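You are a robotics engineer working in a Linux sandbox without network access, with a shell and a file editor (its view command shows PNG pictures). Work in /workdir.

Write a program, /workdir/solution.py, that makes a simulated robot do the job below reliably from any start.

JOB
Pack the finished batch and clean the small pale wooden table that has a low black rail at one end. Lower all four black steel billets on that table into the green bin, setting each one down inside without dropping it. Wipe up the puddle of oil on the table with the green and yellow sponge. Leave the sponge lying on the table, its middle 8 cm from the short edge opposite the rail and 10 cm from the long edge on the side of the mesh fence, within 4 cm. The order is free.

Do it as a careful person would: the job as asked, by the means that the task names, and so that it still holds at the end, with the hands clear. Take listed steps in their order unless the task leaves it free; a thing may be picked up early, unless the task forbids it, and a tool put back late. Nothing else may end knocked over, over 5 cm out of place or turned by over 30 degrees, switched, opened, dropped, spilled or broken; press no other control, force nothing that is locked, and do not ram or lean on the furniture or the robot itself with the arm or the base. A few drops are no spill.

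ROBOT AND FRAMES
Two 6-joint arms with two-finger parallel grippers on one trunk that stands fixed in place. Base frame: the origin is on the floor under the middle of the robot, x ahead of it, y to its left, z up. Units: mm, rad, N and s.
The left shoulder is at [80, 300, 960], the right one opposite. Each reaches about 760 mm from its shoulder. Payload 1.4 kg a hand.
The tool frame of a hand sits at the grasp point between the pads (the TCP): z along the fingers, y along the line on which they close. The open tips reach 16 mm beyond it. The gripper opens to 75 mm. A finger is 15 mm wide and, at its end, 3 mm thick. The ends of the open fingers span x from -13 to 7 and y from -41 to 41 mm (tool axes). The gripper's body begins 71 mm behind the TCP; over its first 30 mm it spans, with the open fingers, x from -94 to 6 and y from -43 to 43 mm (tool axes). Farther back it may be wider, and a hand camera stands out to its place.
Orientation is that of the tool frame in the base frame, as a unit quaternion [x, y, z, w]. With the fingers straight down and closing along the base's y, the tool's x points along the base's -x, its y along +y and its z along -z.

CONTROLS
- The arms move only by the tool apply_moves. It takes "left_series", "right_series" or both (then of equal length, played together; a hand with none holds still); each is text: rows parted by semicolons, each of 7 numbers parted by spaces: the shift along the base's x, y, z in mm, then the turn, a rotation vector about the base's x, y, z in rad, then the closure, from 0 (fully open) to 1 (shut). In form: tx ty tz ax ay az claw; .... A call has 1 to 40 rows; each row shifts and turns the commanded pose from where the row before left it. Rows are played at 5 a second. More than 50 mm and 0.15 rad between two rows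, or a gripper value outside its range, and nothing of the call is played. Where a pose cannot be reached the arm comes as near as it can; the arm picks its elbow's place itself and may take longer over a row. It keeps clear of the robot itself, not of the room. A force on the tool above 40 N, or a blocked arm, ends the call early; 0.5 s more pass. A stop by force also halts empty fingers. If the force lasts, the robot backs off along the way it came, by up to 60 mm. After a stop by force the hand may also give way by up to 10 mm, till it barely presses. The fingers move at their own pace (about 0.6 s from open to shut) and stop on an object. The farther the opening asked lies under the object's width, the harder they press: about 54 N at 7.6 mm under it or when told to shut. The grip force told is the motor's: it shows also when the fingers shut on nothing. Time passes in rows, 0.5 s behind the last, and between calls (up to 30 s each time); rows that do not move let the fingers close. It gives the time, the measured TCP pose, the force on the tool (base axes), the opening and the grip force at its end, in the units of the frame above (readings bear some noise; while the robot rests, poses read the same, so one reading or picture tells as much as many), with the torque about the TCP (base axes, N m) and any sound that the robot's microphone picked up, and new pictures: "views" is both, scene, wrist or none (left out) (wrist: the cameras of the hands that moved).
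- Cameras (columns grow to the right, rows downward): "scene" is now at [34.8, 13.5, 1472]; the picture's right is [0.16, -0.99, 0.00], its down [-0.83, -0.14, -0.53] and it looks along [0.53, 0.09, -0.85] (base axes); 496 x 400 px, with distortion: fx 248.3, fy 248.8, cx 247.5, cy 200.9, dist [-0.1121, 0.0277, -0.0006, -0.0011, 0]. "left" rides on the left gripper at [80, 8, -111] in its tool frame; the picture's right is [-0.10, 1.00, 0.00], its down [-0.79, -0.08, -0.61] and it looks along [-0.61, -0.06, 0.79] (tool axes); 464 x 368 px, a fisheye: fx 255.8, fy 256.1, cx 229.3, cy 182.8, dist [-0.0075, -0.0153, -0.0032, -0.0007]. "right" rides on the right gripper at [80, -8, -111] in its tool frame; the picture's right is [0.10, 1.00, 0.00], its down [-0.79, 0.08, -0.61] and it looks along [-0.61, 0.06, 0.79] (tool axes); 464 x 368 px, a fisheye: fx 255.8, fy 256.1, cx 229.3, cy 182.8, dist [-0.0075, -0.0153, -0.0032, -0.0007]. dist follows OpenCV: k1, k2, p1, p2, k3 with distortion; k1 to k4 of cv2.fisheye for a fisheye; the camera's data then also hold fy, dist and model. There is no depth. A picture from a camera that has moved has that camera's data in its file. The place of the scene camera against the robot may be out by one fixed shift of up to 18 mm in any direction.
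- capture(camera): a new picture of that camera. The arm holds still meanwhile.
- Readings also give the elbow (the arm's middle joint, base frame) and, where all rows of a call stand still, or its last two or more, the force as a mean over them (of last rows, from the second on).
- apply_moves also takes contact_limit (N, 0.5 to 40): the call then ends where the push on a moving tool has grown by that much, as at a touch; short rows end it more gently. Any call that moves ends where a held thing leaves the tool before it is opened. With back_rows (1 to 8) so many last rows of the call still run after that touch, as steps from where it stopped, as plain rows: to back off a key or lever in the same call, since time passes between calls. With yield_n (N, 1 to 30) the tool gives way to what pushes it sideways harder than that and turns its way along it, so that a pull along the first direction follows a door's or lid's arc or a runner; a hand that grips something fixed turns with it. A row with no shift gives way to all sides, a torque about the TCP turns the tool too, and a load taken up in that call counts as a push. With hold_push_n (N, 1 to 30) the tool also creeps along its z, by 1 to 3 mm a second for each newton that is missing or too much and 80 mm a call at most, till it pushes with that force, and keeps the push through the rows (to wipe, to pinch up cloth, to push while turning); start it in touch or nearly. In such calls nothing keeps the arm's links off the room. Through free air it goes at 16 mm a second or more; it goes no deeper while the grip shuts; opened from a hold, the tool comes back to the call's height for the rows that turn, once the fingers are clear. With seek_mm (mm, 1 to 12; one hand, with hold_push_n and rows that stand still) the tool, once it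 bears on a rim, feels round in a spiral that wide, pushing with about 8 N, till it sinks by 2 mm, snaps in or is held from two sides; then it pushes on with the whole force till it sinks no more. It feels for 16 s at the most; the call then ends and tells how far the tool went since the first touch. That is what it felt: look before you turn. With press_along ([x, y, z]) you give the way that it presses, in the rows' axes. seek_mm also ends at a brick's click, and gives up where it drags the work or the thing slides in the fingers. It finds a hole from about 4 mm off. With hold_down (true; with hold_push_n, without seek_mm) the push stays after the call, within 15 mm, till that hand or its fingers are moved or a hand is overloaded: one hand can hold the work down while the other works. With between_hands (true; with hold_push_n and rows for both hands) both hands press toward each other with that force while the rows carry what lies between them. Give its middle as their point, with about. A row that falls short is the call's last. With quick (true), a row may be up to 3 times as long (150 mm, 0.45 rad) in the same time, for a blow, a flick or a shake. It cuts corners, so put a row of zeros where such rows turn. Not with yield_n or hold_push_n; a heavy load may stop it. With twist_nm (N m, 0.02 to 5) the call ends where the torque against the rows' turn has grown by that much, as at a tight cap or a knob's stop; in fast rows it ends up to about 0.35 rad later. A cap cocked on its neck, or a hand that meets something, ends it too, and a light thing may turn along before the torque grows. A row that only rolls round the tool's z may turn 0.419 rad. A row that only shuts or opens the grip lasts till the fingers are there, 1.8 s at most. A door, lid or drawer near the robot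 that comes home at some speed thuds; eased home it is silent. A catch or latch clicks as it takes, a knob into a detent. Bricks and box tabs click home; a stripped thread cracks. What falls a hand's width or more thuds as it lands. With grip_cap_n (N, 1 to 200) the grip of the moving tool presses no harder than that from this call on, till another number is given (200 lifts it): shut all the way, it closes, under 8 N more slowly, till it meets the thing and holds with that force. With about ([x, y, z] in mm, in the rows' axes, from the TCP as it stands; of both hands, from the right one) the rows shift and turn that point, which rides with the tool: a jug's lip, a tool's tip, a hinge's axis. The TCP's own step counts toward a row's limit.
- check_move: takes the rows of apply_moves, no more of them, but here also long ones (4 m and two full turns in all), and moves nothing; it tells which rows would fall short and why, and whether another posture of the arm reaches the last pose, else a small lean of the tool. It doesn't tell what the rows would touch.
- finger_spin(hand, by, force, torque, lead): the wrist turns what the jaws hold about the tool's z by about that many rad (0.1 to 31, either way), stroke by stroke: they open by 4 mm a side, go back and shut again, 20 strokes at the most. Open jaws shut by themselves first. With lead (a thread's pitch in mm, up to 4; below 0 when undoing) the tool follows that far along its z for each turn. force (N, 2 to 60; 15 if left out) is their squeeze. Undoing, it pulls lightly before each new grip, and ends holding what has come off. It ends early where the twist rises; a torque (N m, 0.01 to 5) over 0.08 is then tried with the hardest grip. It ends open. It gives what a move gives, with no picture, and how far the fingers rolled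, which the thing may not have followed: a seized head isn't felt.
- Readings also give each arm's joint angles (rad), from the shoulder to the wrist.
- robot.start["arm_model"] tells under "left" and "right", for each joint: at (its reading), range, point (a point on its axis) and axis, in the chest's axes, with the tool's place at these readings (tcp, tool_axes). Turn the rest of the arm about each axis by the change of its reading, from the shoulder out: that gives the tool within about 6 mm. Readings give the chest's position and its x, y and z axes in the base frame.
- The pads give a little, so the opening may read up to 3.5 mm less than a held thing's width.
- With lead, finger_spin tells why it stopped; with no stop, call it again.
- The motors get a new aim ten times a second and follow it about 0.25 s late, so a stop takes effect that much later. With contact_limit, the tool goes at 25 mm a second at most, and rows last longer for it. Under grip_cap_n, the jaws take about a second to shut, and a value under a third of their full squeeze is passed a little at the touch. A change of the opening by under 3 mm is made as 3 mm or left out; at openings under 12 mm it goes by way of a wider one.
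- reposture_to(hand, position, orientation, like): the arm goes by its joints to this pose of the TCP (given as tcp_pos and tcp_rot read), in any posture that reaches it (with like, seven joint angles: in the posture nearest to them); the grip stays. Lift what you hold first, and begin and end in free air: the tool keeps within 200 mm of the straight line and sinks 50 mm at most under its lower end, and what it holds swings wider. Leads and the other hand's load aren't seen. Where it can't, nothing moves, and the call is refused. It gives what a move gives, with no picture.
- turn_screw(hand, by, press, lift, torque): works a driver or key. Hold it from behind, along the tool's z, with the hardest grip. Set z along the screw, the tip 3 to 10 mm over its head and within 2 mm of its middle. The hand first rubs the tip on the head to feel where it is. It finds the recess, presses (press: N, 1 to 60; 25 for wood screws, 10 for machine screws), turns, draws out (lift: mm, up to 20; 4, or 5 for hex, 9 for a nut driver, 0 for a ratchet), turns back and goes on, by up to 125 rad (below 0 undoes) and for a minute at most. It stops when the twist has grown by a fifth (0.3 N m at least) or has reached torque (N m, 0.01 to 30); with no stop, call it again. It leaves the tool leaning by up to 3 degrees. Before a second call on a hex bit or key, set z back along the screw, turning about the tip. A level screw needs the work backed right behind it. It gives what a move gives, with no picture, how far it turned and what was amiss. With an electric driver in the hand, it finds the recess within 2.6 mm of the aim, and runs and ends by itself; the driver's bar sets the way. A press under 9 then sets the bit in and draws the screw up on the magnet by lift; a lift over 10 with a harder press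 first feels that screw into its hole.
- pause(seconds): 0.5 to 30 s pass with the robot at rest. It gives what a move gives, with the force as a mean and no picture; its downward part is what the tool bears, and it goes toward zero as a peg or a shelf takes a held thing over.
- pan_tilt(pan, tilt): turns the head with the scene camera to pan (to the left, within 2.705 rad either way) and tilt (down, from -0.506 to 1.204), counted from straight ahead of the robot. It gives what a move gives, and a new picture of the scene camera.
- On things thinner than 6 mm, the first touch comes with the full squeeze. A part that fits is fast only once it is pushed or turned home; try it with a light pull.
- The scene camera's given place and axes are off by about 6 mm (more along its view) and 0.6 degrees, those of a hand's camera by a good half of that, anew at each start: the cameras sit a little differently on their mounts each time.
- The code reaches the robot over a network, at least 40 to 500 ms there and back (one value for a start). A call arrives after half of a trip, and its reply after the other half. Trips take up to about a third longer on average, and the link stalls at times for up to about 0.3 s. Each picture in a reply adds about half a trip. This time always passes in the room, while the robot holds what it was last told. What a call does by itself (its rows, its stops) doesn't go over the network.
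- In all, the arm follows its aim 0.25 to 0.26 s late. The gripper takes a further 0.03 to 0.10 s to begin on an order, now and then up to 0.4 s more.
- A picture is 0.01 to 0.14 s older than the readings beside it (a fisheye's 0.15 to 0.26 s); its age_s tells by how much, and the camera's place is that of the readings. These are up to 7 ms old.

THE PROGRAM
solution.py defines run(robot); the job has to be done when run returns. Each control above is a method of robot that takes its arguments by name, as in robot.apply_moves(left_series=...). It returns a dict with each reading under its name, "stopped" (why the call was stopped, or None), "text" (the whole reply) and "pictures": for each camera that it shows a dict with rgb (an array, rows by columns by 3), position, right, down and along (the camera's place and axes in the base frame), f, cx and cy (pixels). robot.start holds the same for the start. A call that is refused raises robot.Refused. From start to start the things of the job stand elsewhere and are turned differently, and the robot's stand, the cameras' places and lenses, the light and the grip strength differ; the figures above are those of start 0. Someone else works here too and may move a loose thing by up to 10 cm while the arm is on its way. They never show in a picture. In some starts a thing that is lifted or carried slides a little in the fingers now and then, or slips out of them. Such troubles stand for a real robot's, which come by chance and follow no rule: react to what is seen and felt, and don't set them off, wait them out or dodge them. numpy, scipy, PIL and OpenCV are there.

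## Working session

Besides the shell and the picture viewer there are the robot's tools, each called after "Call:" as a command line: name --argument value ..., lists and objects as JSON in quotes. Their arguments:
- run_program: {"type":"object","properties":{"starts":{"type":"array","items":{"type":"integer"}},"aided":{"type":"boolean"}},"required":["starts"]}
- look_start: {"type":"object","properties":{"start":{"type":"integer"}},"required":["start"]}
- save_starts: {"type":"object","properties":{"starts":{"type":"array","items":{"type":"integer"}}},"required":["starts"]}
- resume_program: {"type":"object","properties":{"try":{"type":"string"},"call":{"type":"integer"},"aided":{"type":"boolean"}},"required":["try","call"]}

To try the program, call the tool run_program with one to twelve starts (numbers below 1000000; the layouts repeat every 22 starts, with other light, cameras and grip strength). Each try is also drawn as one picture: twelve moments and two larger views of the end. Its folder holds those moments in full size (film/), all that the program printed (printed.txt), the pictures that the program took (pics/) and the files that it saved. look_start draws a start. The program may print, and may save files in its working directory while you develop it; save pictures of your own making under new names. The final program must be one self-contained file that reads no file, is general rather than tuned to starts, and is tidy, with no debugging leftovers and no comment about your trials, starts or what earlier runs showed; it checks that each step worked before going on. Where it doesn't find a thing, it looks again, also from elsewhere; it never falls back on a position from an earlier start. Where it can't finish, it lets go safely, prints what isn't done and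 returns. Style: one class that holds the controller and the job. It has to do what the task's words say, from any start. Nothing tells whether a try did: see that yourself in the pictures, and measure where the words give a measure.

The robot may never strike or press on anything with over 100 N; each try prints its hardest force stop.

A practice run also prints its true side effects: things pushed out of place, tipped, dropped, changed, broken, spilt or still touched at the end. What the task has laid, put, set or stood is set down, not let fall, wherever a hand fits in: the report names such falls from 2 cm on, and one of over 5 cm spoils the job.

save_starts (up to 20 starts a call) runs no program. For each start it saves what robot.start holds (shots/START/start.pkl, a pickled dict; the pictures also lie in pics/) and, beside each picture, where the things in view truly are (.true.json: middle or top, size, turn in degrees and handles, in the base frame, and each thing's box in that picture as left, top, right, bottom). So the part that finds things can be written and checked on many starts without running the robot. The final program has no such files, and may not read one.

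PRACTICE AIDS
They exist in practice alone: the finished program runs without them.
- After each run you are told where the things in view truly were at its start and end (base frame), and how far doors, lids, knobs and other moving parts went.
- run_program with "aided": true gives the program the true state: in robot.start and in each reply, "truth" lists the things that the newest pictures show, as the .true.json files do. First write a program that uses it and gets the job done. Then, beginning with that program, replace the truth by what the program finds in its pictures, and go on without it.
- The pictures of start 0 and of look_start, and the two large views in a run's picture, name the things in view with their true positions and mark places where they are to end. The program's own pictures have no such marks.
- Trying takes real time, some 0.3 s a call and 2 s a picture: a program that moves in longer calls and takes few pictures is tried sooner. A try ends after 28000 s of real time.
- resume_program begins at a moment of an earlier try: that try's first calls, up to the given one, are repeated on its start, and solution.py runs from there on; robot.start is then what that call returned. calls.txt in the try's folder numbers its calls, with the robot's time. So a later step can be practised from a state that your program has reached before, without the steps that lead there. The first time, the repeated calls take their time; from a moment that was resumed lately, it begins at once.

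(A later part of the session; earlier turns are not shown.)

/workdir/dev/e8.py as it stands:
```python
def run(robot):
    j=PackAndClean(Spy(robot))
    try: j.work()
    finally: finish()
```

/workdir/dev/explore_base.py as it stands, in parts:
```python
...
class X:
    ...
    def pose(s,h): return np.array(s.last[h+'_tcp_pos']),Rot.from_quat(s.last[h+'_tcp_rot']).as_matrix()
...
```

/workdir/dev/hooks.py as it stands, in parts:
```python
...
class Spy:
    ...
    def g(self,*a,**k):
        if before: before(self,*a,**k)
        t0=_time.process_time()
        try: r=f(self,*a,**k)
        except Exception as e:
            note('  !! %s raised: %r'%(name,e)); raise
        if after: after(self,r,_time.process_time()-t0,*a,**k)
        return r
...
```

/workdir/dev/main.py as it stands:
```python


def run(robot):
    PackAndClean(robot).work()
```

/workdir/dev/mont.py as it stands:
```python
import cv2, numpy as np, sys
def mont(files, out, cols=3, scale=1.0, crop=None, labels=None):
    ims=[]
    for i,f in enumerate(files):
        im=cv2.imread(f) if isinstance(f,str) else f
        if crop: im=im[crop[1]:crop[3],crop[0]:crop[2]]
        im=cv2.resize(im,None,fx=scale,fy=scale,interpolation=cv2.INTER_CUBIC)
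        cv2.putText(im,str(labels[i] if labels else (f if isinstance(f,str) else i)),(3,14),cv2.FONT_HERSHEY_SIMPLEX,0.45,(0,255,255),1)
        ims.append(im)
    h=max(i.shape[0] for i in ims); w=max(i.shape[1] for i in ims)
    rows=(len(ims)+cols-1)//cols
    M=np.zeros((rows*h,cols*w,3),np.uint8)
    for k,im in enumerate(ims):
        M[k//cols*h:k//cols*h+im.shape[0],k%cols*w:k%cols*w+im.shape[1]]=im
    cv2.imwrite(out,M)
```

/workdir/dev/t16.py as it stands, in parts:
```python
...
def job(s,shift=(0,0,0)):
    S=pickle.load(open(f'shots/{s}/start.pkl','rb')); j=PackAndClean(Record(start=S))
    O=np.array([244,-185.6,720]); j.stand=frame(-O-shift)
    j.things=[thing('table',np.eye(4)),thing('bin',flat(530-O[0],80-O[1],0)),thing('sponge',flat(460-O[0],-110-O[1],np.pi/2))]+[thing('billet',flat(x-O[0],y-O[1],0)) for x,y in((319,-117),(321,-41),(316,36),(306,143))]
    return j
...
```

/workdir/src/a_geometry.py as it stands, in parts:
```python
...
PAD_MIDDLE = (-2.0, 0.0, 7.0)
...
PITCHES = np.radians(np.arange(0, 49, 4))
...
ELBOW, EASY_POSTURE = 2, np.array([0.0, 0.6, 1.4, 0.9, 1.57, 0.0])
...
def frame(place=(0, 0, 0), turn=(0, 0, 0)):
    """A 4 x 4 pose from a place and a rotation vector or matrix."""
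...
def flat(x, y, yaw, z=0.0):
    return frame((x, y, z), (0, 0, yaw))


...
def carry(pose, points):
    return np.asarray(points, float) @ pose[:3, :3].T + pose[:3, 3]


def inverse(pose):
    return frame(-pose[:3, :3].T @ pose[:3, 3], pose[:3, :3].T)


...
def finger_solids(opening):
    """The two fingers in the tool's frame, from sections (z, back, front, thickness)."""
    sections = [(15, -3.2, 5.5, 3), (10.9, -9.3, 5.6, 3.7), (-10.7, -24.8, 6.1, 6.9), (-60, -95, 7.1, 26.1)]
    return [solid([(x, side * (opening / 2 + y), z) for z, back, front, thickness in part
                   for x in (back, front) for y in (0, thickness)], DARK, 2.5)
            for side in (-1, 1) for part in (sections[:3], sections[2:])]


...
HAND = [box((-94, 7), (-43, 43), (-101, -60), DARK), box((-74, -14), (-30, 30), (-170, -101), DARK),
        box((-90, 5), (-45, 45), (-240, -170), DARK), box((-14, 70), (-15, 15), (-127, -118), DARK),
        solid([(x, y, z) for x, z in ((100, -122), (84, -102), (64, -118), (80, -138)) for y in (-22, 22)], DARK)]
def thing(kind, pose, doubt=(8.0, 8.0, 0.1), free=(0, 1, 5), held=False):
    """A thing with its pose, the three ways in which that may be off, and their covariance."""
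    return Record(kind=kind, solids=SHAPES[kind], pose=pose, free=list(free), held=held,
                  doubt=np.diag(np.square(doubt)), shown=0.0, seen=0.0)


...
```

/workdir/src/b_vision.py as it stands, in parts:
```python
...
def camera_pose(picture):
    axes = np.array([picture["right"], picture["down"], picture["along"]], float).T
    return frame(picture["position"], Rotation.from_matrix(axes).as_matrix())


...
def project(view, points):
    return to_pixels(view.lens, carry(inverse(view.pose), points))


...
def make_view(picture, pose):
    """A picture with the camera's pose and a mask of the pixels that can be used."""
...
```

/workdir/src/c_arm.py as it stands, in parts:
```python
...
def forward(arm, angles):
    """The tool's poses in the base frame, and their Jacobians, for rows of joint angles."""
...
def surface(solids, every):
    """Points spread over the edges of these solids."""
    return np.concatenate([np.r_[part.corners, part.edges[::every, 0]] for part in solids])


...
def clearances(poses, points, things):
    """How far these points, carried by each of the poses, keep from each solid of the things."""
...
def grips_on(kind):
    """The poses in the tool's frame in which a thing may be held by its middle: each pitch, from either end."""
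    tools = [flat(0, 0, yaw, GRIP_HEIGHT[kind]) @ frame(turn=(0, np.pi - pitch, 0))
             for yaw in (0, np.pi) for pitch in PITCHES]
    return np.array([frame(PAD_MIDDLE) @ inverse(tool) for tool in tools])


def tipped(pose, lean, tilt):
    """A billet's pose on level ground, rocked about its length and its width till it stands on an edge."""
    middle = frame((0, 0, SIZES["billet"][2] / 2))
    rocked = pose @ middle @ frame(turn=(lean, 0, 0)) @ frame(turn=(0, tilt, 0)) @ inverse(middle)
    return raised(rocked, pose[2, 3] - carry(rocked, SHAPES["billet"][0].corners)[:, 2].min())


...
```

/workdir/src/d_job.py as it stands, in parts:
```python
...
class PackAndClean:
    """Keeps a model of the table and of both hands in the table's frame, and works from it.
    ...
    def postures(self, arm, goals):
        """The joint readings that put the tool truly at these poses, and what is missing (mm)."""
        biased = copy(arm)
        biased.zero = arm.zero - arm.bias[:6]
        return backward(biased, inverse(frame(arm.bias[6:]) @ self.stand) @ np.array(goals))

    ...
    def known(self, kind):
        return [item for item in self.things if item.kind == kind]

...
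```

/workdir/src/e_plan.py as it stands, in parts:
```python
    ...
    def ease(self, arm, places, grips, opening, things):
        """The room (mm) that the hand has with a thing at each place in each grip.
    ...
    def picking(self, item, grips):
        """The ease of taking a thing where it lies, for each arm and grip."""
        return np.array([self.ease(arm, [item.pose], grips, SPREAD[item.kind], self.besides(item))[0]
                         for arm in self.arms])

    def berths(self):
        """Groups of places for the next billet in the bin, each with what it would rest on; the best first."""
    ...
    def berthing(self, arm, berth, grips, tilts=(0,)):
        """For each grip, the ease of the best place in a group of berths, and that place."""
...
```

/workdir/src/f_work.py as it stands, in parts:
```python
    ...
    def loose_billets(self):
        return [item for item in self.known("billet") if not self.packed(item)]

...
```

Call:
run_program --starts '[0,21,3]' --aided true

```text
start 0: the program ran to its end; ended at 467 s after 181 calls; force stops 0; side effects: none; picture: runs/015_start0/film.png
truly, at the start (base frame, mm): ground steel billet middle [319.0, -117.0, 736.0], turned 90.0 degrees; pass bin middle [530.0, 80.0, 782.0], turned 90.0 degrees; ground steel billet middle [321.0, -41.0, 736.0], turned 90.0 degrees; ground steel billet middle [316.0, 36.0, 736.0], turned 90.0 degrees; ground steel billet middle [306.0, 143.0, 736.0], turned 90.0 degrees; sponge middle [460.0, -110.0, 736.0]; billet table top [455.0, -12.0, 720.0], turned 90.0 degrees; short T-handle hex key middle [631.0, -458.0, 902.0], turned 125.0 degrees; bent T-handle hex key middle [687.0, -460.0, 872.0], turned 110.0 degrees; crumpled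 white rag middle [608.0, -525.0, 1040.0], its own corners [[645.0, -573.0, 1012.0], [654.0, -511.0, 1016.0], [584.0, -498.0, 1012.0], [573.0, -541.0, 1018.0]], 43% lying open; spare clamp jaw middle [581.0, -472.0, 1141.0], turned 88.0 degrees; long T-handle hex key middle [759.0, -453.0, 827.0], turned 102.0 degrees; spare clamp jaw middle [611.0, -515.0, 1156.0], turned 98.0 degrees
truly, at the end (base frame, mm): ground steel billet middle [583.0, 48.0, 740.0], turned 89.0 degrees; pass bin middle [530.0, 80.0, 782.0], turned 90.0 degrees; ground steel billet middle [587.0, 114.0, 740.0], turned -91.0 degrees; ground steel billet middle [476.0, 112.0, 740.0], turned 90.0 degrees; ground steel billet middle [475.0, 46.0, 740.0], turned 90.0 degrees; sponge middle [322.0, -84.0, 736.0]; billet table top [455.0, -12.0, 720.0], turned 90.0 degrees; short T-handle hex key middle [631.0, -458.0, 902.0], turned 125.0 degrees; spare clamp jaw middle [581.0, -472.0, 1141.0], turned 88.0 degrees; crumpled white rag middle [608.0, -525.0, 1040.0], its own corners [[645.0, -573.0, 1012.0], [654.0, -511.0, 1016.0], [584.0, -498.0, 1012.0], [573.0, -541.0, 1018.0]], 43% lying open; bent T-handle hex key middle [687.0, -460.0, 872.0], turned 110.0 degrees; spare clamp jaw middle [611.0, -515.0, 1156.0], turned 98.0 degrees; spare clamp jaw middle [592.0, -560.0, 1152.0], turned 125.0 degrees; long T-handle hex key middle [759.0, -453.0, 827.0], turned 102.0 degrees

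start 21: the program ran to its end; ended at 522 s after 252 calls; force stops 0; side effects: none; picture: runs/015_start21/film.png
truly, at the start (base frame, mm): ground steel billet middle [369.0, -167.0, 736.0], turned 90.0 degrees; pass bin middle [580.0, 30.0, 782.0], turned 90.0 degrees; ground steel billet middle [371.0, -91.0, 736.0], turned 90.0 degrees; ground steel billet middle [366.0, -14.0, 736.0], turned 90.0 degrees; ground steel billet middle [356.0, 93.0, 736.0], turned 90.0 degrees; sponge middle [510.0, -160.0, 736.0]; billet table top [505.0, -62.0, 720.0], turned 90.0 degrees; spare clamp jaw middle [631.0, -522.0, 1141.0], turned 88.0 degrees; crumpled white rag middle [658.0, -575.0, 1040.0], its own corners [[695.0, -623.0, 1012.0], [704.0, -561.0, 1016.0], [634.0, -548.0, 1012.0], [623.0, -591.0, 1018.0]], 43% lying open; spare clamp jaw middle [642.0, -610.0, 1152.0], turned 125.0 degrees
truly, at the end (base frame, mm): ground steel billet middle [368.0, -167.0, 736.0], turned 89.0 degrees; pass bin middle [580.0, 30.0, 782.0], turned 90.0 degrees; ground steel billet middle [526.0, 63.0, 740.0], turned 91.0 degrees; ground steel billet middle [637.0, -3.0, 740.0], turned 88.0 degrees; ground steel billet middle [528.0, -4.0, 740.0], turned 91.0 degrees; sponge middle [377.0, -68.0, 736.0]; billet table top [505.0, -62.0, 720.0], turned 90.0 degrees; short T-handle hex key middle [681.0, -508.0, 902.0], turned 125.0 degrees; spare clamp jaw middle [631.0, -522.0, 1141.0], turned 88.0 degrees; crumpled white rag middle [658.0, -575.0, 1040.0], its own corners [[695.0, -623.0, 1012.0], [704.0, -561.0, 1016.0], [634.0, -548.0, 1012.0], [623.0, -591.0, 1018.0]], 43% lying open
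Setback: left hand: out of reach.
Setback: left hand: out of reach.
Setback: left hand: out of reach.
Setback: left hand: out of reach.
Setback: left hand: out of reach.
Setback: left hand: out of reach.
Setback: left hand: out of reach.
Setback: left hand: out of reach.
Setback: left hand: out of reach.
Setback: left hand: out of reach.
Setback: no billet can be brought to a free place in the bin.
Setback: no billet can be brought to a free place in the bin.
Setback: no billet can be brought to a free place in the bin.
Setback: no billet can be brought to a free place in the bin.
Setback: no billet can be brought to a free place in the bin.
Not done: 1 of the billets still lie outside the bin.
Not done: the sponge is not in its place.

start 3: the program ran to its end; ended at 431 s after 194 calls; force stops 0; side effects: none; picture: runs/015_start3/film.png
truly, at the start (base frame, mm): ground steel billet middle [319.0, -117.0, 736.0], turned 90.0 degrees; pass bin middle [530.0, 80.0, 782.0], turned 90.0 degrees; ground steel billet middle [321.0, -41.0, 736.0], turned 90.0 degrees; ground steel billet middle [316.0, 36.0, 736.0], turned 90.0 degrees; ground steel billet middle [306.0, 143.0, 736.0], turned 90.0 degrees; sponge middle [460.0, -110.0, 736.0]; billet table top [455.0, -12.0, 720.0], turned 90.0 degrees; short T-handle hex key middle [631.0, -458.0, 902.0], turned 125.0 degrees; bent T-handle hex key middle [687.0, -460.0, 872.0], turned 110.0 degrees; crumpled white rag middle [608.0, -525.0, 1040.0], its own corners [[645.0, -573.0, 1012.0], [654.0, -511.0, 1016.0], [584.0, -498.0, 1012.0], [573.0, -541.0, 1018.0]], 43% lying open; spare clamp jaw middle [581.0, -472.0, 1141.0], turned 88.0 degrees; long T-handle hex key middle [759.0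, -453.0, 827.0], turned 102.0 degrees; spare clamp jaw middle [611.0, -515.0, 1156.0], turned 98.0 degrees; spare clamp jaw middle [592.0, -560.0, 1152.0], turned 125.0 degrees
truly, at the end (base frame, mm): ground steel billet middle [582.0, 47.0, 740.0], turned 90.0 degrees; pass bin middle [530.0, 80.0, 782.0], turned 90.0 degrees; ground steel billet middle [583.0, 114.0, 740.0], turned 90.0 degrees; ground steel billet middle [478.0, 113.0, 740.0], turned 90.0 degrees; ground steel billet middle [478.0, 47.0, 740.0], turned 90.0 degrees; sponge middle [322.0, -81.0, 736.0]; billet table top [455.0, -12.0, 720.0], turned 90.0 degrees; short T-handle hex key middle [631.0, -458.0, 902.0], turned 125.0 degrees; crumpled white rag middle [608.0, -525.0, 1040.0], its own corners [[645.0, -573.0, 1012.0], [654.0, -511.0, 1016.0], [584.0, -498.0, 1012.0], [573.0, -541.0, 1018.0]], 43% lying open; spare clamp jaw middle [581.0, -472.0, 1141.0], turned 88.0 degrees; bent T-handle hex key middle [687.0, -460.0, 872.0], turned 110.0 degrees; spare clamp jaw middle [611.0, -515.0, 1156.0], turned 98.0 degrees; spare clamp jaw middle [592.0, -560.0, 1152.0], turned 125.0 degrees; long T-handle hex key middle [759.0, -453.0, 827.0], turned 102.0 degrees
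Setback: the sponge is no longer where it was.
```

```bash
cd /workdir
python - <<'EOF'
import pickle
L=pickle.load(open('/workdir/runs/015_start21/log.pkl','rb'))
for n,(name,k,r) in enumerate(L):
    if 'out of reach' in r.get('text',''):
        t=r['text']; i=t.find('out of reach'); print(n,len(k['left_series'].split(';')),t[max(0,i-60):i+260].replace('\n',' | '), r['left_joint angles'])
EOF
grep -n -B8 -A3 'raised' runs/015_start21/notes.txt | cut -c1-200 | head -120
```

```text
93 9 , 2.255, 1.028] | left_elbow: [164.8, 66.0, 1077.9] | left hand out of reach, approached as far as the arm can: row 4 (row 4: the arm would meet the other arm; short by 23.0 mm and 0.035 rad) | right_tcp_pos: [334.3, -314.1, 928.8] | right_tcp_rot: [0.005, 1.0, -0.008, 0.003] | right_contact_force: [0.5, 1.7, 0.3] | right_ft_torqu [1.148, 1.108, 0.0, 1.154, 0.468, 2.255, 1.028]
94 9 , 2.253, 1.028] | left_elbow: [164.8, 66.0, 1077.9] | left hand out of reach, approached as far as the arm can: row 1 (row 1: the arm would meet the other arm; short by 8.0 mm and 0.0 rad) | right_tcp_pos: [334.3, -314.0, 928.8] | right_tcp_rot: [0.005, 1.0, -0.008, 0.003] | right_contact_force: [0.8, -0.2, -1.5] | right_ft_torque [1.148, 1.108, 0.0, 1.154, 0.473, 2.253, 1.028]
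95 26 , 2.253, 1.028] | left_elbow: [164.8, 66.0, 1077.9] | left hand out of reach, approached as far as the arm can: row 1 (row 1: the arm would meet the other arm; short by 12.0 mm and 0.017 rad) | right_tcp_pos: [334.3, -314.0, 928.8] | right_tcp_rot: [0.005, 1.0, -0.008, 0.003] | right_contact_force: [0.6, 0.8, -0.1] | right_ft_torq [1.148, 1.108, 0.0, 1.154, 0.475, 2.253, 1.028]
96 9 , 2.253, 1.028] | left_elbow: [164.8, 66.0, 1077.9] | left hand out of reach, approached as far as the arm can: row 1 (row 1: the arm would meet the other arm; short by 9.0 mm and 0.017 rad) | right_tcp_pos: [334.3, -314.0, 928.8] | right_tcp_rot: [0.005, 1.0, -0.008, 0.003] | right_contact_force: [0.4, -0.1, 0.2] | right_ft_torqu [1.148, 1.108, 0.0, 1.154, 0.476, 2.253, 1.028]
97 26 , 2.253, 1.028] | left_elbow: [164.8, 66.0, 1077.9] | left hand out of reach, approached as far as the arm can: row 1 (row 1: the arm would meet the other arm; short by 12.0 mm and 0.017 rad) | right_tcp_pos: [334.3, -314.0, 928.8] | right_tcp_rot: [0.005, 1.0, -0.008, 0.003] | right_contact_force: [1.1, 0.1, -0.5] | right_ft_torq [1.148, 1.108, 0.0, 1.152, 0.476, 2.253, 1.028]
98 9 , 2.253, 1.028] | left_elbow: [164.8, 66.0, 1077.9] | left hand out of reach, approached as far as the arm can: row 1 (row 1: the arm would meet the other arm; short by 9.0 mm and 0.017 rad) | right_tcp_pos: [334.3, -314.0, 928.8] | right_tcp_rot: [0.005, 1.0, -0.008, 0.003] | right_contact_force: [0.0, 0.2, -0.3] | right_ft_torqu [1.148, 1.108, 0.0, 1.152, 0.478, 2.253, 1.028]
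99 11 , 2.253, 1.028] | left_elbow: [164.8, 66.0, 1077.9] | left hand out of reach, approached as far as the arm can: row 1 (row 1: the arm would meet the other arm; short by 12.0 mm and 0.017 rad) | right_tcp_pos: [334.3, -314.0, 928.8] | right_tcp_rot: [0.005, 1.0, -0.008, 0.003] | right_contact_force: [-0.4, 0.8, 0.0] | right_ft_torq [1.148, 1.107, 0.0, 1.152, 0.48, 2.253, 1.028]
100 9 , 2.253, 1.028] | left_elbow: [164.8, 66.0, 1077.9] | left hand out of reach, approached as far as the arm can: row 1 (row 1: the arm would meet the other arm; short by 9.0 mm and 0.017 rad) | right_tcp_pos: [334.3, -314.0, 928.8] | right_tcp_rot: [0.005, 1.0, -0.008, 0.003] | right_contact_force: [0.7, 0.1, -0.6] | right_ft_torqu [1.148, 1.107, 0.0, 1.152, 0.48, 2.253, 1.028]
101 11 , 2.253, 1.028] | left_elbow: [164.8, 66.0, 1077.9] | left hand out of reach, approached as far as the arm can: row 1 (row 1: the arm would meet the other arm; short by 12.0 mm and 0.017 rad) | right_tcp_pos: [334.3, -314.0, 928.8] | right_tcp_rot: [0.005, 1.0, -0.008, 0.003] | right_contact_force: [1.2, 1.1, 0.0] | right_ft_torqu [1.148, 1.107, 0.0, 1.152, 0.482, 2.253, 1.028]
102 9 , 2.251, 1.028] | left_elbow: [164.8, 66.0, 1077.9] | left hand out of reach, approached as far as the arm can: row 1 (row 1: the arm would meet the other arm; short by 9.0 mm and 0.017 rad) | right_tcp_pos: [334.3, -314.0, 928.8] | right_tcp_rot: [0.005, 1.0, -0.008, 0.003] | right_contact_force: [-0.2, 0.2, 0.1] | right_ft_torqu [1.148, 1.107, 0.0, 1.152, 0.482, 2.251, 1.028]
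116- 85 look l [ 67.1  66.5 128.7] [44.5 -0.8 -0.6] d [-1.2  0.2 -1.6] [-0.3 -0.1  0.1] sd [0.9 0.9 0.9] tab69/75 bin155/78 spo80/89 bil45/84 1.9s
117- 86 go l [68.2 68.4 57.6] [44.   0.  -0.4] off [0.9 1.6 0.2] [-0.2 -0.3  0.1] F [-0.9  0.8  1.1] op 53.9 el 1.17 t 171.7
118- 87 look l [66.9 68.8 57.4] [44.1 -0.3 -0.7] d [-2.2 -1.3 -0.5] [-0.1  0.2 -0.4] sd [0.3 0.6 0.5] tab89/73 bin79/93 spo53/94 bil58/99 0.3s
119- 88 go l [68.9 68.3 22.6] [44.   0.  -0.5] off [-1.8  1.1 -3. ] [ 0.4  0.2 -0. ] F [-1.6  4.1  2.3] op 53.9 el 1.15 t 174.1
120- 89 look l [67.6 69.4 20.2] [43.6  0.3 -0.6] d [0.5 0.  0.6] [-0.1  0.1 -0.1] sd [0.4 0.7 0.4] tab76/81 bin59/99 spo26/88 bil35/58 1.6s
121- 90 go l [68.9 68.1 22.6] [44.   0.  -0.5] off [ 2.2 -1.7  2.8] [-0.1 -0.2 -0. ] F [-1.7  4.7  0.7] op 53.9 el 1.14 t 177.6
122- 91 go l [68.9 68.1 22.6] [44.   0.  -0.5] off [-0.5  0.1 -1.4] [-0.1 -0.1  0.1] F [ 0.9 -4.2 -0.2] op 53.9 el 1.16 t 179.4
123- 93 go l [68.2 67.3 66.6] [44.  -0.3 -0.4] off [ -0.7   3.3 -42.1] [0.8 0.1 0.2] F [ 0.3  0.1 -8.8] op 32.8 el 1.15 t 182.4
124:  !! pick raised: RuntimeError('left hand: out of reach')
125:  !! pack_billet raised: RuntimeError('left hand: out of reach')
126->> recover
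127- 94 go l [67.6 70.5 69.5] [43.8  0.5 -0.3] off [ -0.7   0.8 -45.4] [ 0.2  0.2 -0. ] F [ 0.2  2.6 -9.2] op 32.8 el 1.15 t 183.2
128->> stow
129-SET bin [-40.1   0.1  40.1] [0.  5.  0.6]
130- 95 go l [242.1 265.7 212.3] [39.   0.   0.5] off [-175.4 -193.9 -188.3] [ 0.8 -4.6 -0.8] F [ 0.8  0.2 -9. ] op 32.8 el 1.15 t 184.3
131:  !! set_down raised: RuntimeError('left hand: out of reach')
132:  !! stow raised: RuntimeError('left hand: out of reach')
133- 96 go l [66.7 71.8 69. ] [43.6  0.8 -0.3] off [ -0.1   0.2 -45.1] [ 0.1  0.  -0. ] F [-0.4  0.3 -8.7] op 32.8 el 1.15 t 185.1
134->> stow
135-SET bin [-40.1   0.1  40.1] [0.  5.  0.6]
136- 97 go l [242.1 265.7 212.3] [39.   0.   0.5] off [-175.3 -194.4 -187.8] [ 0.8 -4.6 -0.8] F [ 0.6 -1.7 -9.4] op 32.8 el 1.15 t 186.2
137:  !! set_down raised: RuntimeError('left hand: out of reach')
138:  !! stow raised: RuntimeError('left hand: out of reach')
139- 98 go l [66.9 71.4 69.5] [43.6  0.8 -0.3] off [ -0.2   0.4 -45.1] [ 0.1  0.  -0. ] F [ 0.7  0.  -9. ] op 32.8 el 1.15 t 187.1
140->> lay_down
141-SET table [73.5 72.1  0. ] [0. 0. 0.]
142- 99 go l [66.6 72.1 66.6] [44.  0.  0.] off [  0.1  -0.1 -41.9] [ 0.9  0.4 -0.3] F [ 0.5 -1.  -8.8] op 32.8 el 1.15 t 188.0
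143:  !! set_down raised: RuntimeError('left hand: out of reach')
144:  !! lay_down raised: RuntimeError('left hand: out of reach')
145-100 go l [66.6 72.  69.8] [43.5  0.9 -0.3] off [  0.   0. -45.] [0. 0. 0.] F [ 0.  -0.7 -9.1] op 32.8 el 1.15 t 188.8
146->> lay_down
147-SET table [73.4 72.3  0. ] [0. 0. 0.]
148-101 go l [66.5 72.3 66.6] [44.  0.  0.] off [ -0.    0.1 -42. ] [ 1.   0.5 -0.3] F [ 0.2 -0.7 -8.5] op 32.8 el 1.15 t 189.8
149:  !! set_down raised: RuntimeError('left hand: out of reach')
150:  !! lay_down raised: RuntimeError('left hand: out of reach')
151-102 go l [66.4 72.4 69.7] [43.5  1.  -0.3] off [ -0.3  -0.2 -45.1] [-0.   0.1 -0. ] F [ 0.4 -0.7 -8.1] op 32.8 el 1.15 t 190.6
152->> let_down
153-103 go l [66.2 72.2 10.5] [43.4  1.  -0.3] off [ 1.1 -2.8 12.8] [-0.8 -0.3 -0. ] F [-2.4  6.1 -4.3] op 32.8 el 1.16 t 192.4
--
156-106 look l [65.3 75.3 54.5] [42.5  1.6 -0.8] d [ 1.   2.3 -0.4] [0.  0.1 0.1] sd [0.3 0.6 0.5] tab103/75 bin84/90 spo39/92 bil59/99 0.3s
157-  truth let(74,68,16|-1,0) bin(286,265,62|0,0) let(232,298,20|1,0) let(343,232,20|-2,0) let(234,231,20|1,0) nge(216,75,16|None,None) 
158-  model bin(287,265,0|0) spo(214,75,0|89) bil(344,230,3|-2) bil(233,298,3|0) bil(233,233,3|0) bil(72,69,1|-1)
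159-108 go l [ 40.6 560.3 203.6] [0.  0.  0.2] off [-2.8 -0.1 -0.5] [-0.4  0.6 -0.6] F [-3.9 -1.  -0.9] op 56.8 el 1.86 t 204.2
160-SURVEY 109 oil 488 tab60/99 bin84/90 spo27/88 bil11/98 bil5/99 bil3/99 bil16/99 
161-  truth let(74,68,16|-1,0) bin(286,265,62|0,0) let(232,298,20|1,0) let(343,232,20|-2,0) let(234,231,20|1,0) nge(216,75,16|None,None) 
162-  model bin(287,265,0|0) spo(215,75,0|89) bil(344,231,3|-2) bil(233,298,3|0) bil(233,232,3|0) bil(72,69,1|-1)
163->> pack_billet
164:  !! plan_billet raised: RuntimeError('no billet can be brought to a free place in the bin')
165:  !! pack_billet raised: RuntimeError('no billet can be brought to a free place in the bin')
166->> recover
167-SURVEY 110 oil 491 tab60/99 bin83/92 spo27/90 bil11/99 bil5/99 bil3/99 bil16/99 
168-  truth let(74,68,16|-1,0) bin(286,265,62|0,0) let(232,298,20|1,0) let(343,232,20|-2,0) let(234,231,20|1,0) nge(216,75,16|None,None) 
169-  model bin(287,265,0|0) spo(215,75,0|89) bil(344,231,3|-2) bil(233,298,3|0) bil(233,231,3|0) bil(72,69,1|-1)
170->> pack_billet
171:  !! plan_billet raised: RuntimeError('no billet can be brought to a free place in the bin')
172:  !! pack_billet raised: RuntimeError('no billet can be brought to a free place in the bin')
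173->> recover
174-SURVEY 111 oil 486 tab60/99 bin83/92 spo27/90 bil11/99 bil5/99 bil3/99 bil16/99 
175-  truth let(74,68,16|-1,0) bin(286,265,62|0,0) let(232,298,20|1,0) let(343,232,20|-2,0) let(234,231,20|1,0) nge(216,75,16|None,None) 
176-  model bin(288,264,0|0) spo(215,75,0|89) bil(344,231,3|-2) bil(233,298,3|0) bil(233,231,3|0) bil(72,69,1|-1)
177->> pack_billet
178:  !! plan_billet raised: RuntimeError('no billet can be brought to a free place in the bin')
179:  !! pack_billet raised: RuntimeError('no billet can be brought to a free place in the bin')
180->> recover
181-SURVEY 112 oil 495 tab60/99 bin83/93 spo27/91 bil11/99 bil5/99 bil3/99 bil16/99 
182-  truth let(74,68,16|-1,0) bin(286,265,62|0,0) let(232,298,20|1,0) let(343,232,20|-2,0) let(234,231,20|1,0) nge(216,75,16|None,None) 
183-  model bin(288,264,0|0) spo(215,75,0|89) bil(344,231,3|-2) bil(233,298,3|0) bil(233,231,3|0) bil(73,69,1|-1)
184->> pack_billet
185:  !! plan_billet raised: RuntimeError('no billet can be brought to a free place in the bin')
186:  !! pack_billet raised: RuntimeError('no billet can be brought to a free place in the bin')
187->> recover
188-SURVEY 113 oil 491 tab60/99 bin83/92 spo27/93 bil11/99 bil5/99 bil3/99 bil16/99 
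189-  truth let(74,68,16|-1,0) bin(286,265,62|0,0) let(232,298,20|1,0) let(343,232,20|-2,0) let(234,231,20|1,0) nge(216,75,16|None,None) 
190-  model bin(288,264,0|0) spo(215,75,0|89) bil(344,231,3|-2) bil(233,298,3|0) bil(233,231,3|0) bil(73,69,1|-1)
191->> pack_billet
192:  !! plan_billet raised: RuntimeError('no billet can be brought to a free place in the bin')
193:  !! pack_billet raised: RuntimeError('no billet can be brought to a free place in the bin')
194->> recover
195-SURVEY 114 oil 488 tab60/99 bin83/92 spo27/91 bil11/99 bil5/99 bil3/99 bil16/99 
196-  truth let(74,68,16|-1,0) bin(286,265,62|0,0) let(232,298,20|1,0) let(343,232,20|-2,0) let(234,231,20|1,0) nge(216,75,16|None,None) 
```

View /workdir/runs/015_start3/film.png

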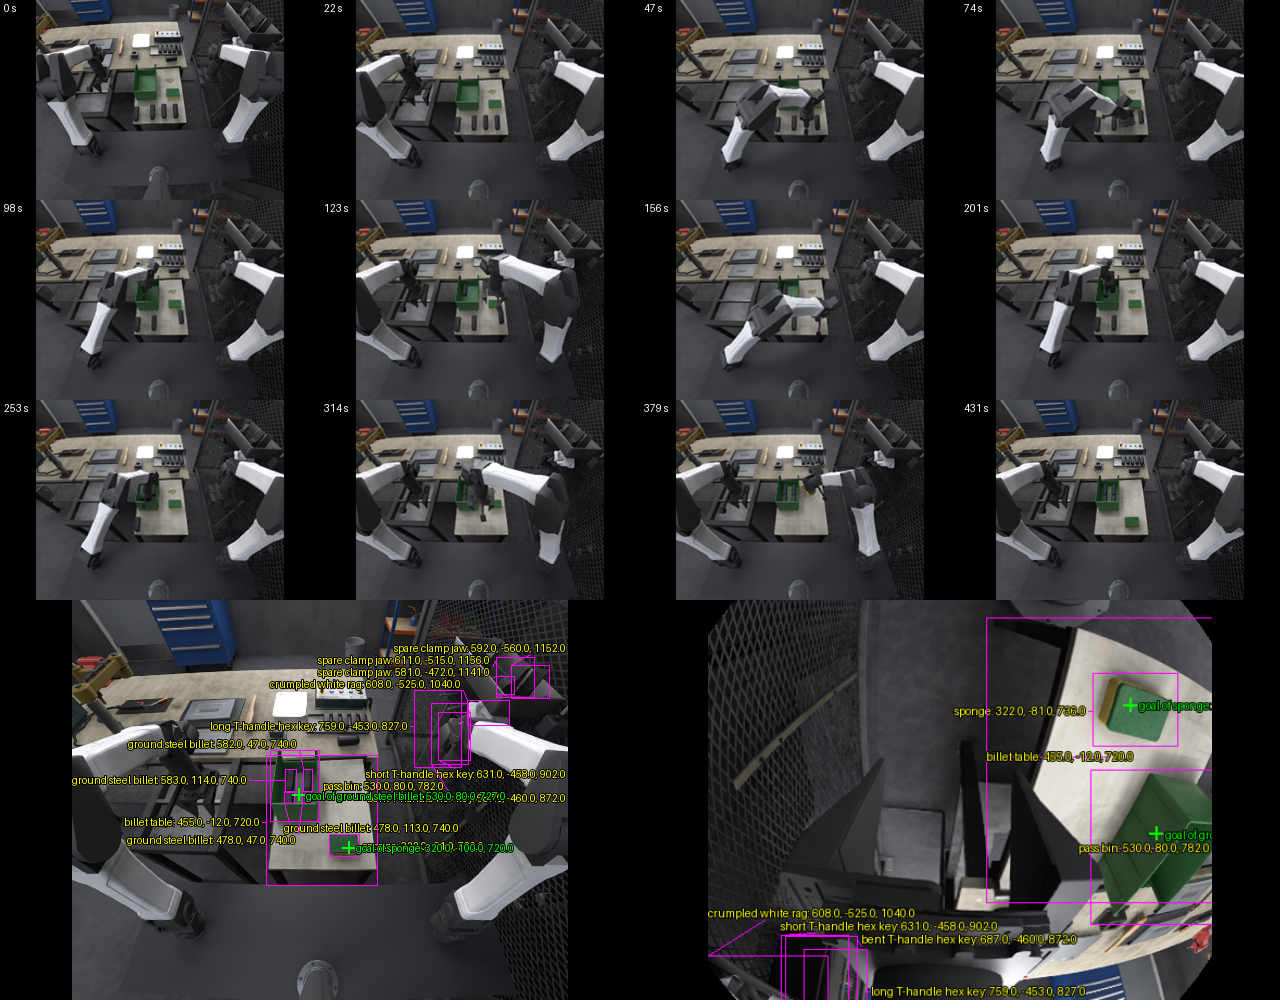

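```bash
cd /workdir && cat > dev/t22.py <<'EOF'
exec(open('/workdir/dev/lib.py').read())
L=pickle.load(open('runs/015_start0/log.pkl','rb'))
p=[r['pictures']['scene'] for n,k,r in L if 'scene' in (r.get('pictures') or {})][-1]
v=make_view(p,camera_pose(p))
im=(255*(p['rgb'][...,::-1]/255.)**.55).astype('uint8'); im=cv2.resize(im,None,fx=2.4,fy=2.4,interpolation=cv2.INTER_CUBIC)
for y,c in ((-400,(0,0,255)),(-500,(0,255,0)),(-600,(255,255,0))):
    for x in range(0,1400,50):
        q=project(v,np.array([[x,y,0.]]))[0]; cv2.circle(im,tuple(np.int32((q+.5)*2.4)),2,c,-1)
cv2.imwrite('dev/m0.png',im[:, 500:])
EOF
python dev/t22.py
cat > dev/st.py <<'EOF'
exec(open('/workdir/dev/lib.py').read())
import time
def state(run,n):
    L=pickle.load(open(f'runs/{run}/log.pkl','rb')); S=pickle.load(open(f'runs/{run}/states.pkl','rb'))
    k=max(k for k in S if k<=n); name,d=S[k]
    j=PackAndClean(Record(start=L[0][2])); vars(j).update(d); j.L=L; j.k=k
    return j
EOF
cat > dev/t23.py <<'EOF'
exec(open('/workdir/dev/st.py').read())
j=state('015_start21',106); g=grips_on('billet')
for b in j.loose_billets(): print(b.pose[:3,3]); print(np.maximum(-9,j.picking(b,g)))
for k,berth in enumerate(j.berths()):
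    for a in j.arms: print(k,a.name[0],np.maximum(-9,j.berthing(a,berth,g[:13])[0]))
print([a.bias for a in j.arms])
EOF
python dev/t23.py; grep -E 'PLAN|SET|LETGO' runs/015_start21/notes.txt | cut -c1-200 | head -12
```

```text
[74.1 69.4  1.6]
[[-9.  -9.  -9.  -9.  -9.  -9.  -9.  -9.  -9.   2.   7.6 11.5  1.7 -9.  -9.  -9.  -9.  -9.  -9.  -9.  -9.  -9.  -9.  -9.  -9.  -9. ]
 [15.  15.  15.  15.  15.  15.  15.  15.  15.  15.  15.  15.   5.4 -9.  -9.  -9.  -9.  -9.  -9.  -9.  -9.  -9.  -9.  -9.  -9.  -9. ]]
0 l [-9.  -9.  -9.  -9.  -9.  -9.  -9.  -9.  -9.  -9.  -2.1 -1.2 -4.3]
0 r [-9.  -9.  -9.  -9.  -9.  -9.  -9.  -9.  -9.  -9.  -9.  -9.  -3.3]
1 l [-9. -9. -9. -9. -9. -9. -9. -9. -9. -9. -9. -9. -9.]
1 r [-9. -9. -9. -9. -9. -9. -9. -9. -9. -9. -9. -9. -9.]
2 l [-9. -9. -9. -9. -9. -9. -9. -9. -9. -9. -9. -9. -9.]
2 r [-9. -9. -9. -9. -9. -9. -9. -9. -9. -9. -9. -9. -9.]
3 l [-9. -9. -9. -9. -9. -9. -9. -9. -9. -9. -9. -9. -9.]
3 r [-9. -9. -9. -9. -9. -9. -9. -9. -9. -9. -9. -9. -9.]
4 l [-9.  -9.  -9.  -9.  -9.  -9.  -9.  -9.  -9.  -9.  -0.4 -0.4 -3.5]
4 r [-9.  -9.  -9.  -9.  -9.  -9.  -9.  -9.  -9.  -9.  -9.  -5.8 -5.1]
5 l [-9.  -9.  -9.  -9.  -9.   1.6  8.2 10.   7.7  4.9  0.1 -1.9 -1.7]
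5 r [-9.  -9.  -9.  -9.  -9.  -9.  -9.  -9.  -0.1  3.   0.1 -1.9 -1.7]
[array([ 0. ,  0. ,  0. ,  0. ,  0. , -0. , 16.7, -5.5, 16.9]), array([-0. , -0. , -0. ,  0. , -0. , -0. ,  6.9, -7.1,  9.3])]
PLAN left [ 72.3 220.3] [40.   0.  -0.1] stage None 1.3s
SET bin [ 53.  -33.    6.6] [-16.   0.   0.]
LETGO inbin [ 46.6 -27.7  22.9] [ 39.7 -15.7  -0.4] tip 17.0 fbase 12.3 body 11.8 motor 30.9 wrist 18.4 stalk 20.6 cam 0.6 | bin [287.9 263.6] -0.7
PLAN left [ 77.3 144.7] [24.   0.   0.3] stage None 1.9s
SET bin [-53.   31.9   5.8] [12.  0.  0.]
LETGO inbin [-58.1  27.2  28.4] [24.  12.3  0.2] tip 18.0 fbase 12.3 body 3.3 motor 13.7 wrist 44.0 stalk 2.3 cam 50.0 | bin [287.4 264.3] -0.6
PLAN left [ 62.1 329.3] [20.   0.  -0.6] stage None 1.2s
SET bin [-53.  -31.9   5.8] [-12.   0.   0.]
LETGO inbin [-57.9 -27.1  27.1] [ 19.7 -11.7   0.5] tip 18.2 fbase 11.8 body 9.8 motor 20.8 wrist 48.5 stalk 2.3 cam 43.4 | bin [287.2 264.8] -0.3
PLAN left [74.3 69.6] [44.   0.  -0.4] stage (array([74.3, 69.6]), -45) 4.2s
SET bin [-40.1   0.1  40.1] [0.  5.  0.6]
SET bin [-40.1   0.1  40.1] [0.  5.  0.6]
```

View /workdir/dev/m0.png

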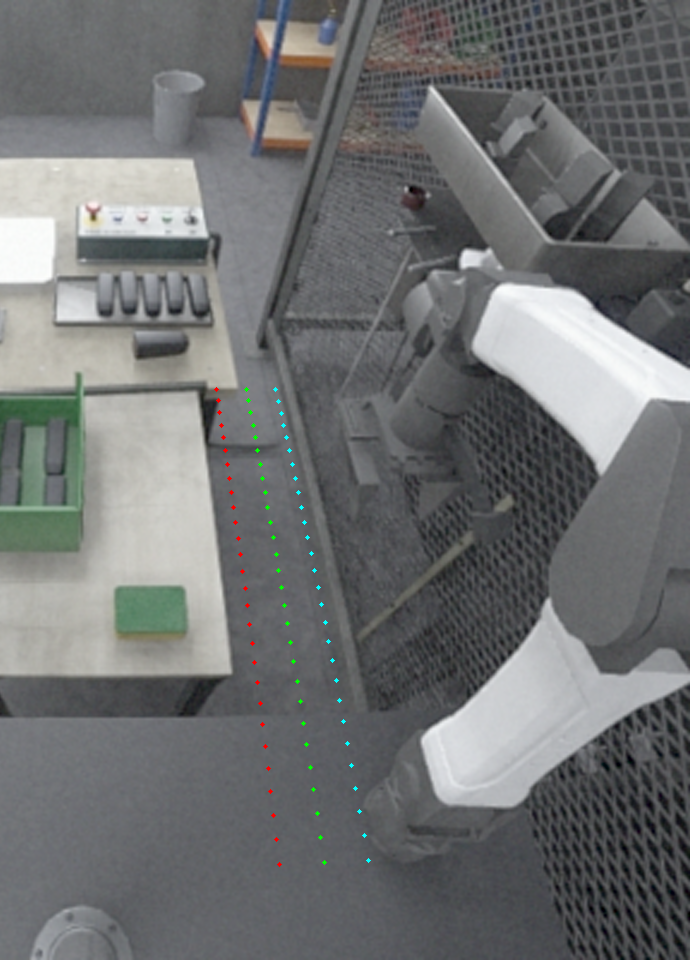

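```bash
cd /workdir && cat > dev/t24.py <<'EOF'
exec(open('/workdir/dev/t16.py').read().split("if __name__")[0])
j=job(0,(50,-50,0)); a=j.arms[0]
# reach against elbow angle
for e in (0.05,0.2,0.3,0.4,0.5,0.58,0.7,0.9):
    q=EASY_POSTURE.copy(); q[2]=e; P,J=forward(a,q[None]); w=P[0,:3,3]
    # wrist centre: point of joint 4
    poses=np.eye(4)
    for ax,pt,ch in list(zip(a.axes,a.points,q-a.zero))[:3]:
        poses=poses@frame(pt)@frame(turn=ax*ch)@frame(-pt)
    print(e,np.linalg.norm(carry(poses,a.points[3])-a.points[1]).round(1),end=' | ')
print(); print(a.points)
B=j.known('bin')[0]
j.things=[j.things[0],B,thing('billet',B.pose@flat(55,-33.5,0,4))]
def detail(arm,T):
    ang_,miss=j.postures(arm,[T]); F=finger_solids(45)
    out=[('tip',[F[0],F[2]]),('fbase',[F[1],F[3]])]+list(zip(('body','motor','wrist','stalk','cam'),[[h] for h in HAND]))
    return 'el %.2f miss %.1f '%(ang_[0,2],miss[0])+' '.join('%s %.1f'%(n,clearances(T[None],surface(s,1),j.things).min()) for n,s in out)
for arm in j.arms:
  for h in (19,24):
    for off in (0,10,20):
        G=[];lab=[]
        for p in range(24,50,2):
            tool=flat(-off,0,0,h)@frame(turn=(0,np.pi-np.radians(p),0)); G.append(frame(PAD_MIDDLE)@inverse(tool)); lab.append(p)
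        opts=list(product((46,50,54,58),(12,16,20,24,28),(-8,0,8,12,16),(0,-6)))
        pl=[tipped(B.pose@flat(x,y,np.radians(w),4),np.radians(l),0) for x,y,l,w in opts]
        e=j.ease(arm,pl,np.array(G),45,j.things); i,k=np.unravel_index(e.argmax(),e.shape)
        print(arm.name,h,off,'ease %.1f'%e.max(),opts[i],lab[k],detail(arm,pl[i]@inverse(G[k])))
EOF
python dev/t24.py
```

```text
0.05 513.9 | 0.2 516.1 | 0.3 516.0 | 0.4 514.6 | 0.5 511.9 | 0.58 508.8 | 0.7 502.6 | 0.9 488.4 | 
[[  60.   300.   919.1]
 [  80.   299.9  960. ]
 [ 198.5  299.3 1195.9]
 [ 440.8  298.1 1125.8]
 [ 480.4  297.9 1051.9]
 [ 441.   298.1 1016.5]]
left 19 0 ease 1.5 (58, 24, 8, 0) 48 el 1.02 miss 0.0 tip 10.1 fbase 2.7 body 8.3 motor 28.4 wrist 17.8 stalk 19.2 cam 2.9
left 19 10 ease -0.9 (46, 20, 12, -6) 42 el 1.02 miss 0.0 tip 7.2 fbase 5.4 body 10.8 motor 30.1 wrist 14.7 stalk -0.0 cam -0.8
left 19 20 ease -0.7 (58, 16, 0, 0) 42 el 1.08 miss 0.0 tip 4.2 fbase 2.8 body 10.1 motor 24.5 wrist 24.7 stalk 3.8 cam -0.5
left 24 0 ease 2.3 (58, 16, 0, 0) 46 el 1.04 miss 0.0 tip 4.4 fbase 4.5 body 10.2 motor 24.6 wrist 20.8 stalk 20.6 cam 3.4
left 24 10 ease -0.9 (50, 16, 8, -6) 42 el 1.01 miss 0.0 tip 5.1 fbase 4.8 body 11.8 motor 30.9 wrist 23.6 stalk 4.3 cam -0.8
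left 24 20 ease -0.6 (58, 16, 0, 0) 42 el 1.08 miss 0.0 tip 4.7 fbase 4.7 body 10.3 motor 24.7 wrist 29.7 stalk 3.8 cam -0.5
right 19 0 ease -1.0 (50, 16, 12, 0) 48 el 0.86 miss 0.0 tip 1.3 fbase -3.6 body 18.2 motor 29.3 wrist 12.7 stalk 11.2 cam -1.8
right 19 10 ease -1.1 (46, 24, 12, 0) 46 el 0.88 miss 0.0 tip 9.0 fbase 6.7 body 12.2 motor 26.0 wrist 9.8 stalk -1.4 cam -1.4
right 19 20 ease -1.0 (50, 20, 12, -6) 46 el 0.89 miss 0.0 tip 8.2 fbase 3.1 body 8.6 motor 19.2 wrist 5.8 stalk -2.4 cam -2.1
right 24 0 ease -1.1 (50, 24, 16, -6) 48 el 0.85 miss 0.0 tip 9.2 fbase 5.5 body 11.1 motor 29.3 wrist 8.1 stalk 9.3 cam -2.4
right 24 10 ease -1.1 (50, 16, 16, -6) 44 el 0.89 miss 0.0 tip 2.7 fbase 2.7 body 10.9 motor 24.7 wrist 12.1 stalk 1.9 cam -2.4
right 24 20 ease -1.0 (54, 16, 12, -6) 46 el 0.89 miss 0.0 tip 5.1 fbase 5.1 body 13.7 motor 23.1 wrist 10.7 stalk -2.5 cam -1.8
```

```bash
cd /workdir && cat > dev/t24.py <<'EOF'
exec(open('/workdir/dev/t16.py').read().split("if __name__")[0])
for shift in ((0,0,0),(50,-50,0),(65,-60,0)):
  j=job(0,shift); a=j.arms[0]
  B=j.known('bin')[0]; j.things=[j.things[0],B]
  print(shift,np.degrees(PITCHES[4:]))
  for k in range(2):
    berth=list(j.berths())[k]
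    for h in (19,22):
      for off in (0,6,12):
        G=np.array([frame(PAD_MIDDLE)@inverse(flat(off,0,0,h)@frame(turn=(0,np.pi-p,0))) for p in PITCHES[4:]])
        e,p=j.berthing(a,berth,G); L=inverse(B.pose)@p[e.argmax()]
        print(k,h,off,np.maximum(e,-9),L[:3,3],np.degrees(Rotation.from_matrix(L[:3,:3]).as_euler('xyz')))
    j.things.append(thing('billet',berth[0][0][0]@flat(0,5*np.sign((inverse(B.pose)@berth[0][0][0])[1,3]),0)))
EOF
python dev/t24.py
```

```text
(0, 0, 0) [16. 20. 24. 28. 32. 36. 40. 44. 48.]
0 19 0 [-9.  -9.  -3.3 -0.3  4.3  3.5  1.2  0.4 -0.3] [53.  31.9  5.8] [12.  0.  0.]
0 19 6 [-9.  -9.  -9.  -1.9  3.7  6.5  5.6  4.3  3.3] [53.  33.   6.6] [16.  0.  0.]
0 19 12 [-9.  -9.  -9.  -2.3  1.6  6.6  6.4  5.8  5.3] [49.  30.   6.6] [16.  0.  0.]
0 22 0 [-9.  -9.  -3.3 -0.3  4.7  3.5  1.2  0.4 -0.3] [53.  31.9  5.8] [12.  0.  0.]
0 22 6 [-9.  -9.  -9.  -1.9  3.8  6.6  5.8  4.5  3.5] [53.  33.   6.6] [16.  0.  0.]
0 22 12 [-9.  -9.  -9.  -2.1  1.8  6.7  6.7  6.3  5.6] [49.  33.   6.6] [16.  0.  0.]
1 19 0 [-9.  -9.   3.3  6.2  5.2  3.2  0.8  0.1 -0.9] [ 53.  -33.    6.6] [-16.   0.   0.]
1 19 6 [-9.  -9.  -0.   6.1  5.7  5.3  4.1  3.2  1.8] [ 53.  -33.    6.6] [-16.   0.   0.]
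1 19 12 [-9.  -9.  -7.1  5.2  5.7  5.4  4.4  3.7  2.3] [ 53.  -33.    6.6] [-16.   0.   0.]
1 22 0 [-9.  -9.   3.6  6.5  5.7  3.4  1.   0.3 -0.5] [ 53.  -33.    6.6] [-16.   0.   0.]
1 22 6 [-9.  -9.   0.3  6.4  6.4  5.9  5.   3.8  2.8] [ 53.  -33.    6.6] [-16.   0.   0.]
1 22 12 [-9.  -9.  -6.4  5.6  6.5  6.   5.5  4.7  3.8] [ 53.  -33.    6.6] [-16.   0.   0.]
(50, -50, 0) [16. 20. 24. 28. 32. 36. 40. 44. 48.]
0 19 0 [-9.  -9.  -9.  -9.  -9.  -9.  -3.2 -2.2 -0.9] [57.  28.9  5.8] [12.  0.  0.]
0 19 6 [-9.  -9.  -9.  -9.  -9.  -9.  -6.2 -1.9  1.3] [53.  28.9  5.8] [12.  0.  0.]
0 19 12 [-9.  -9.  -9.  -9.  -9.  -9.  -9.  -1.9  0.6] [53.  31.9  5.8] [12.  0.  0.]
0 22 0 [-9.  -9.  -9.  -9.  -9.  -9.  -3.2 -2.1 -0.8] [57.  28.9  5.8] [12.  0.  0.]
0 22 6 [-9.  -9.  -9.  -9.  -9.  -9.  -6.2 -1.9  1.7] [53.  31.9  5.8] [12.  0.  0.]
0 22 12 [-9.  -9.  -9.  -9.  -9.  -9.  -9.  -1.9  0.8] [53.  31.9  5.8] [12.  0.  0.]
1 19 0 [-9.  -9.  -9.  -9.  -9.  -9.  -0.3  0.1 -0.9] [ 57.  -33.    6.6] [-16.   0.   0.]
1 19 6 [-9.  -9.  -9.  -9.  -9.  -9.  -2.   3.1  1.8] [ 53.  -33.    6.6] [-16.   0.   0.]
1 19 12 [-9.  -9.  -9.  -9.  -9.  -9.  -9.   2.7  2.3] [ 53.  -33.    6.6] [-16.   0.   0.]
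1 22 0 [-9.  -9.  -9.  -9.  -9.  -9.  -0.1  0.3 -0.5] [ 57.  -33.    6.6] [-16.   0.   0.]
1 22 6 [-9.  -9.  -9.  -9.  -9.  -9.  -1.7  3.7  2.8] [ 53.  -33.    6.6] [-16.   0.   0.]
1 22 12 [-9.  -9.  -9.  -9.  -9.  -9.  -9.   3.3  3.8] [ 53.  -33.    6.6] [-16.   0.   0.]
(65, -60, 0) [16. 20. 24. 28. 32. 36. 40. 44. 48.]
0 19 0 [-9.  -9.  -9.  -9.  -9.  -9.  -9.  -4.1 -3. ] [53.  28.5  3.4] [0. 0. 0.]
0 19 6 [-9.  -9.  -9.  -9.  -9.  -9.  -9.  -9.  -1.9] [53.  28.5  3.4] [0. 0. 0.]
0 19 12 [-9. -9. -9. -9. -9. -9. -9. -9. -2.] [53.  28.5  3.4] [0. 0. 0.]
0 22 0 [-9.  -9.  -9.  -9.  -9.  -9.  -9.  -4.1 -3. ] [53.  30.8  5. ] [8. 0. 0.]
0 22 6 [-9.  -9.  -9.  -9.  -9.  -9.  -9.  -9.  -1.9] [53.  28.5  3.4] [0. 0. 0.]
0 22 12 [-9. -9. -9. -9. -9. -9. -9. -9. -2.] [53.  28.5  3.4] [0. 0. 0.]
1 19 0 [-9.  -9.  -9.  -9.  -9.  -9.  -9.  -3.3 -0.9] [ 57.  -33.    6.6] [-16.   0.   0.]
1 19 6 [-9.  -9.  -9.  -9.  -9.  -9.  -9.  -7.2  1.6] [ 53.  -33.    6.6] [-16.   0.   0.]
1 19 12 [-9.  -9.  -9.  -9.  -9.  -9.  -9.  -9.   0.3] [ 53.  -33.    6.6] [-16.   0.   0.]
1 22 0 [-9.  -9.  -9.  -9.  -9.  -9.  -9.  -3.1 -0.5] [ 57.  -33.    6.6] [-16.   0.   0.]
1 22 6 [-9.  -9.  -9.  -9.  -9.  -9.  -9.  -6.2  2.5] [ 53.  -33.    6.6] [-16.   0.   0.]
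1 22 12 [-9. -9. -9. -9. -9. -9. -9. -9.  1.] [ 49.  -33.    6.6] [-16.   0.   0.]
```

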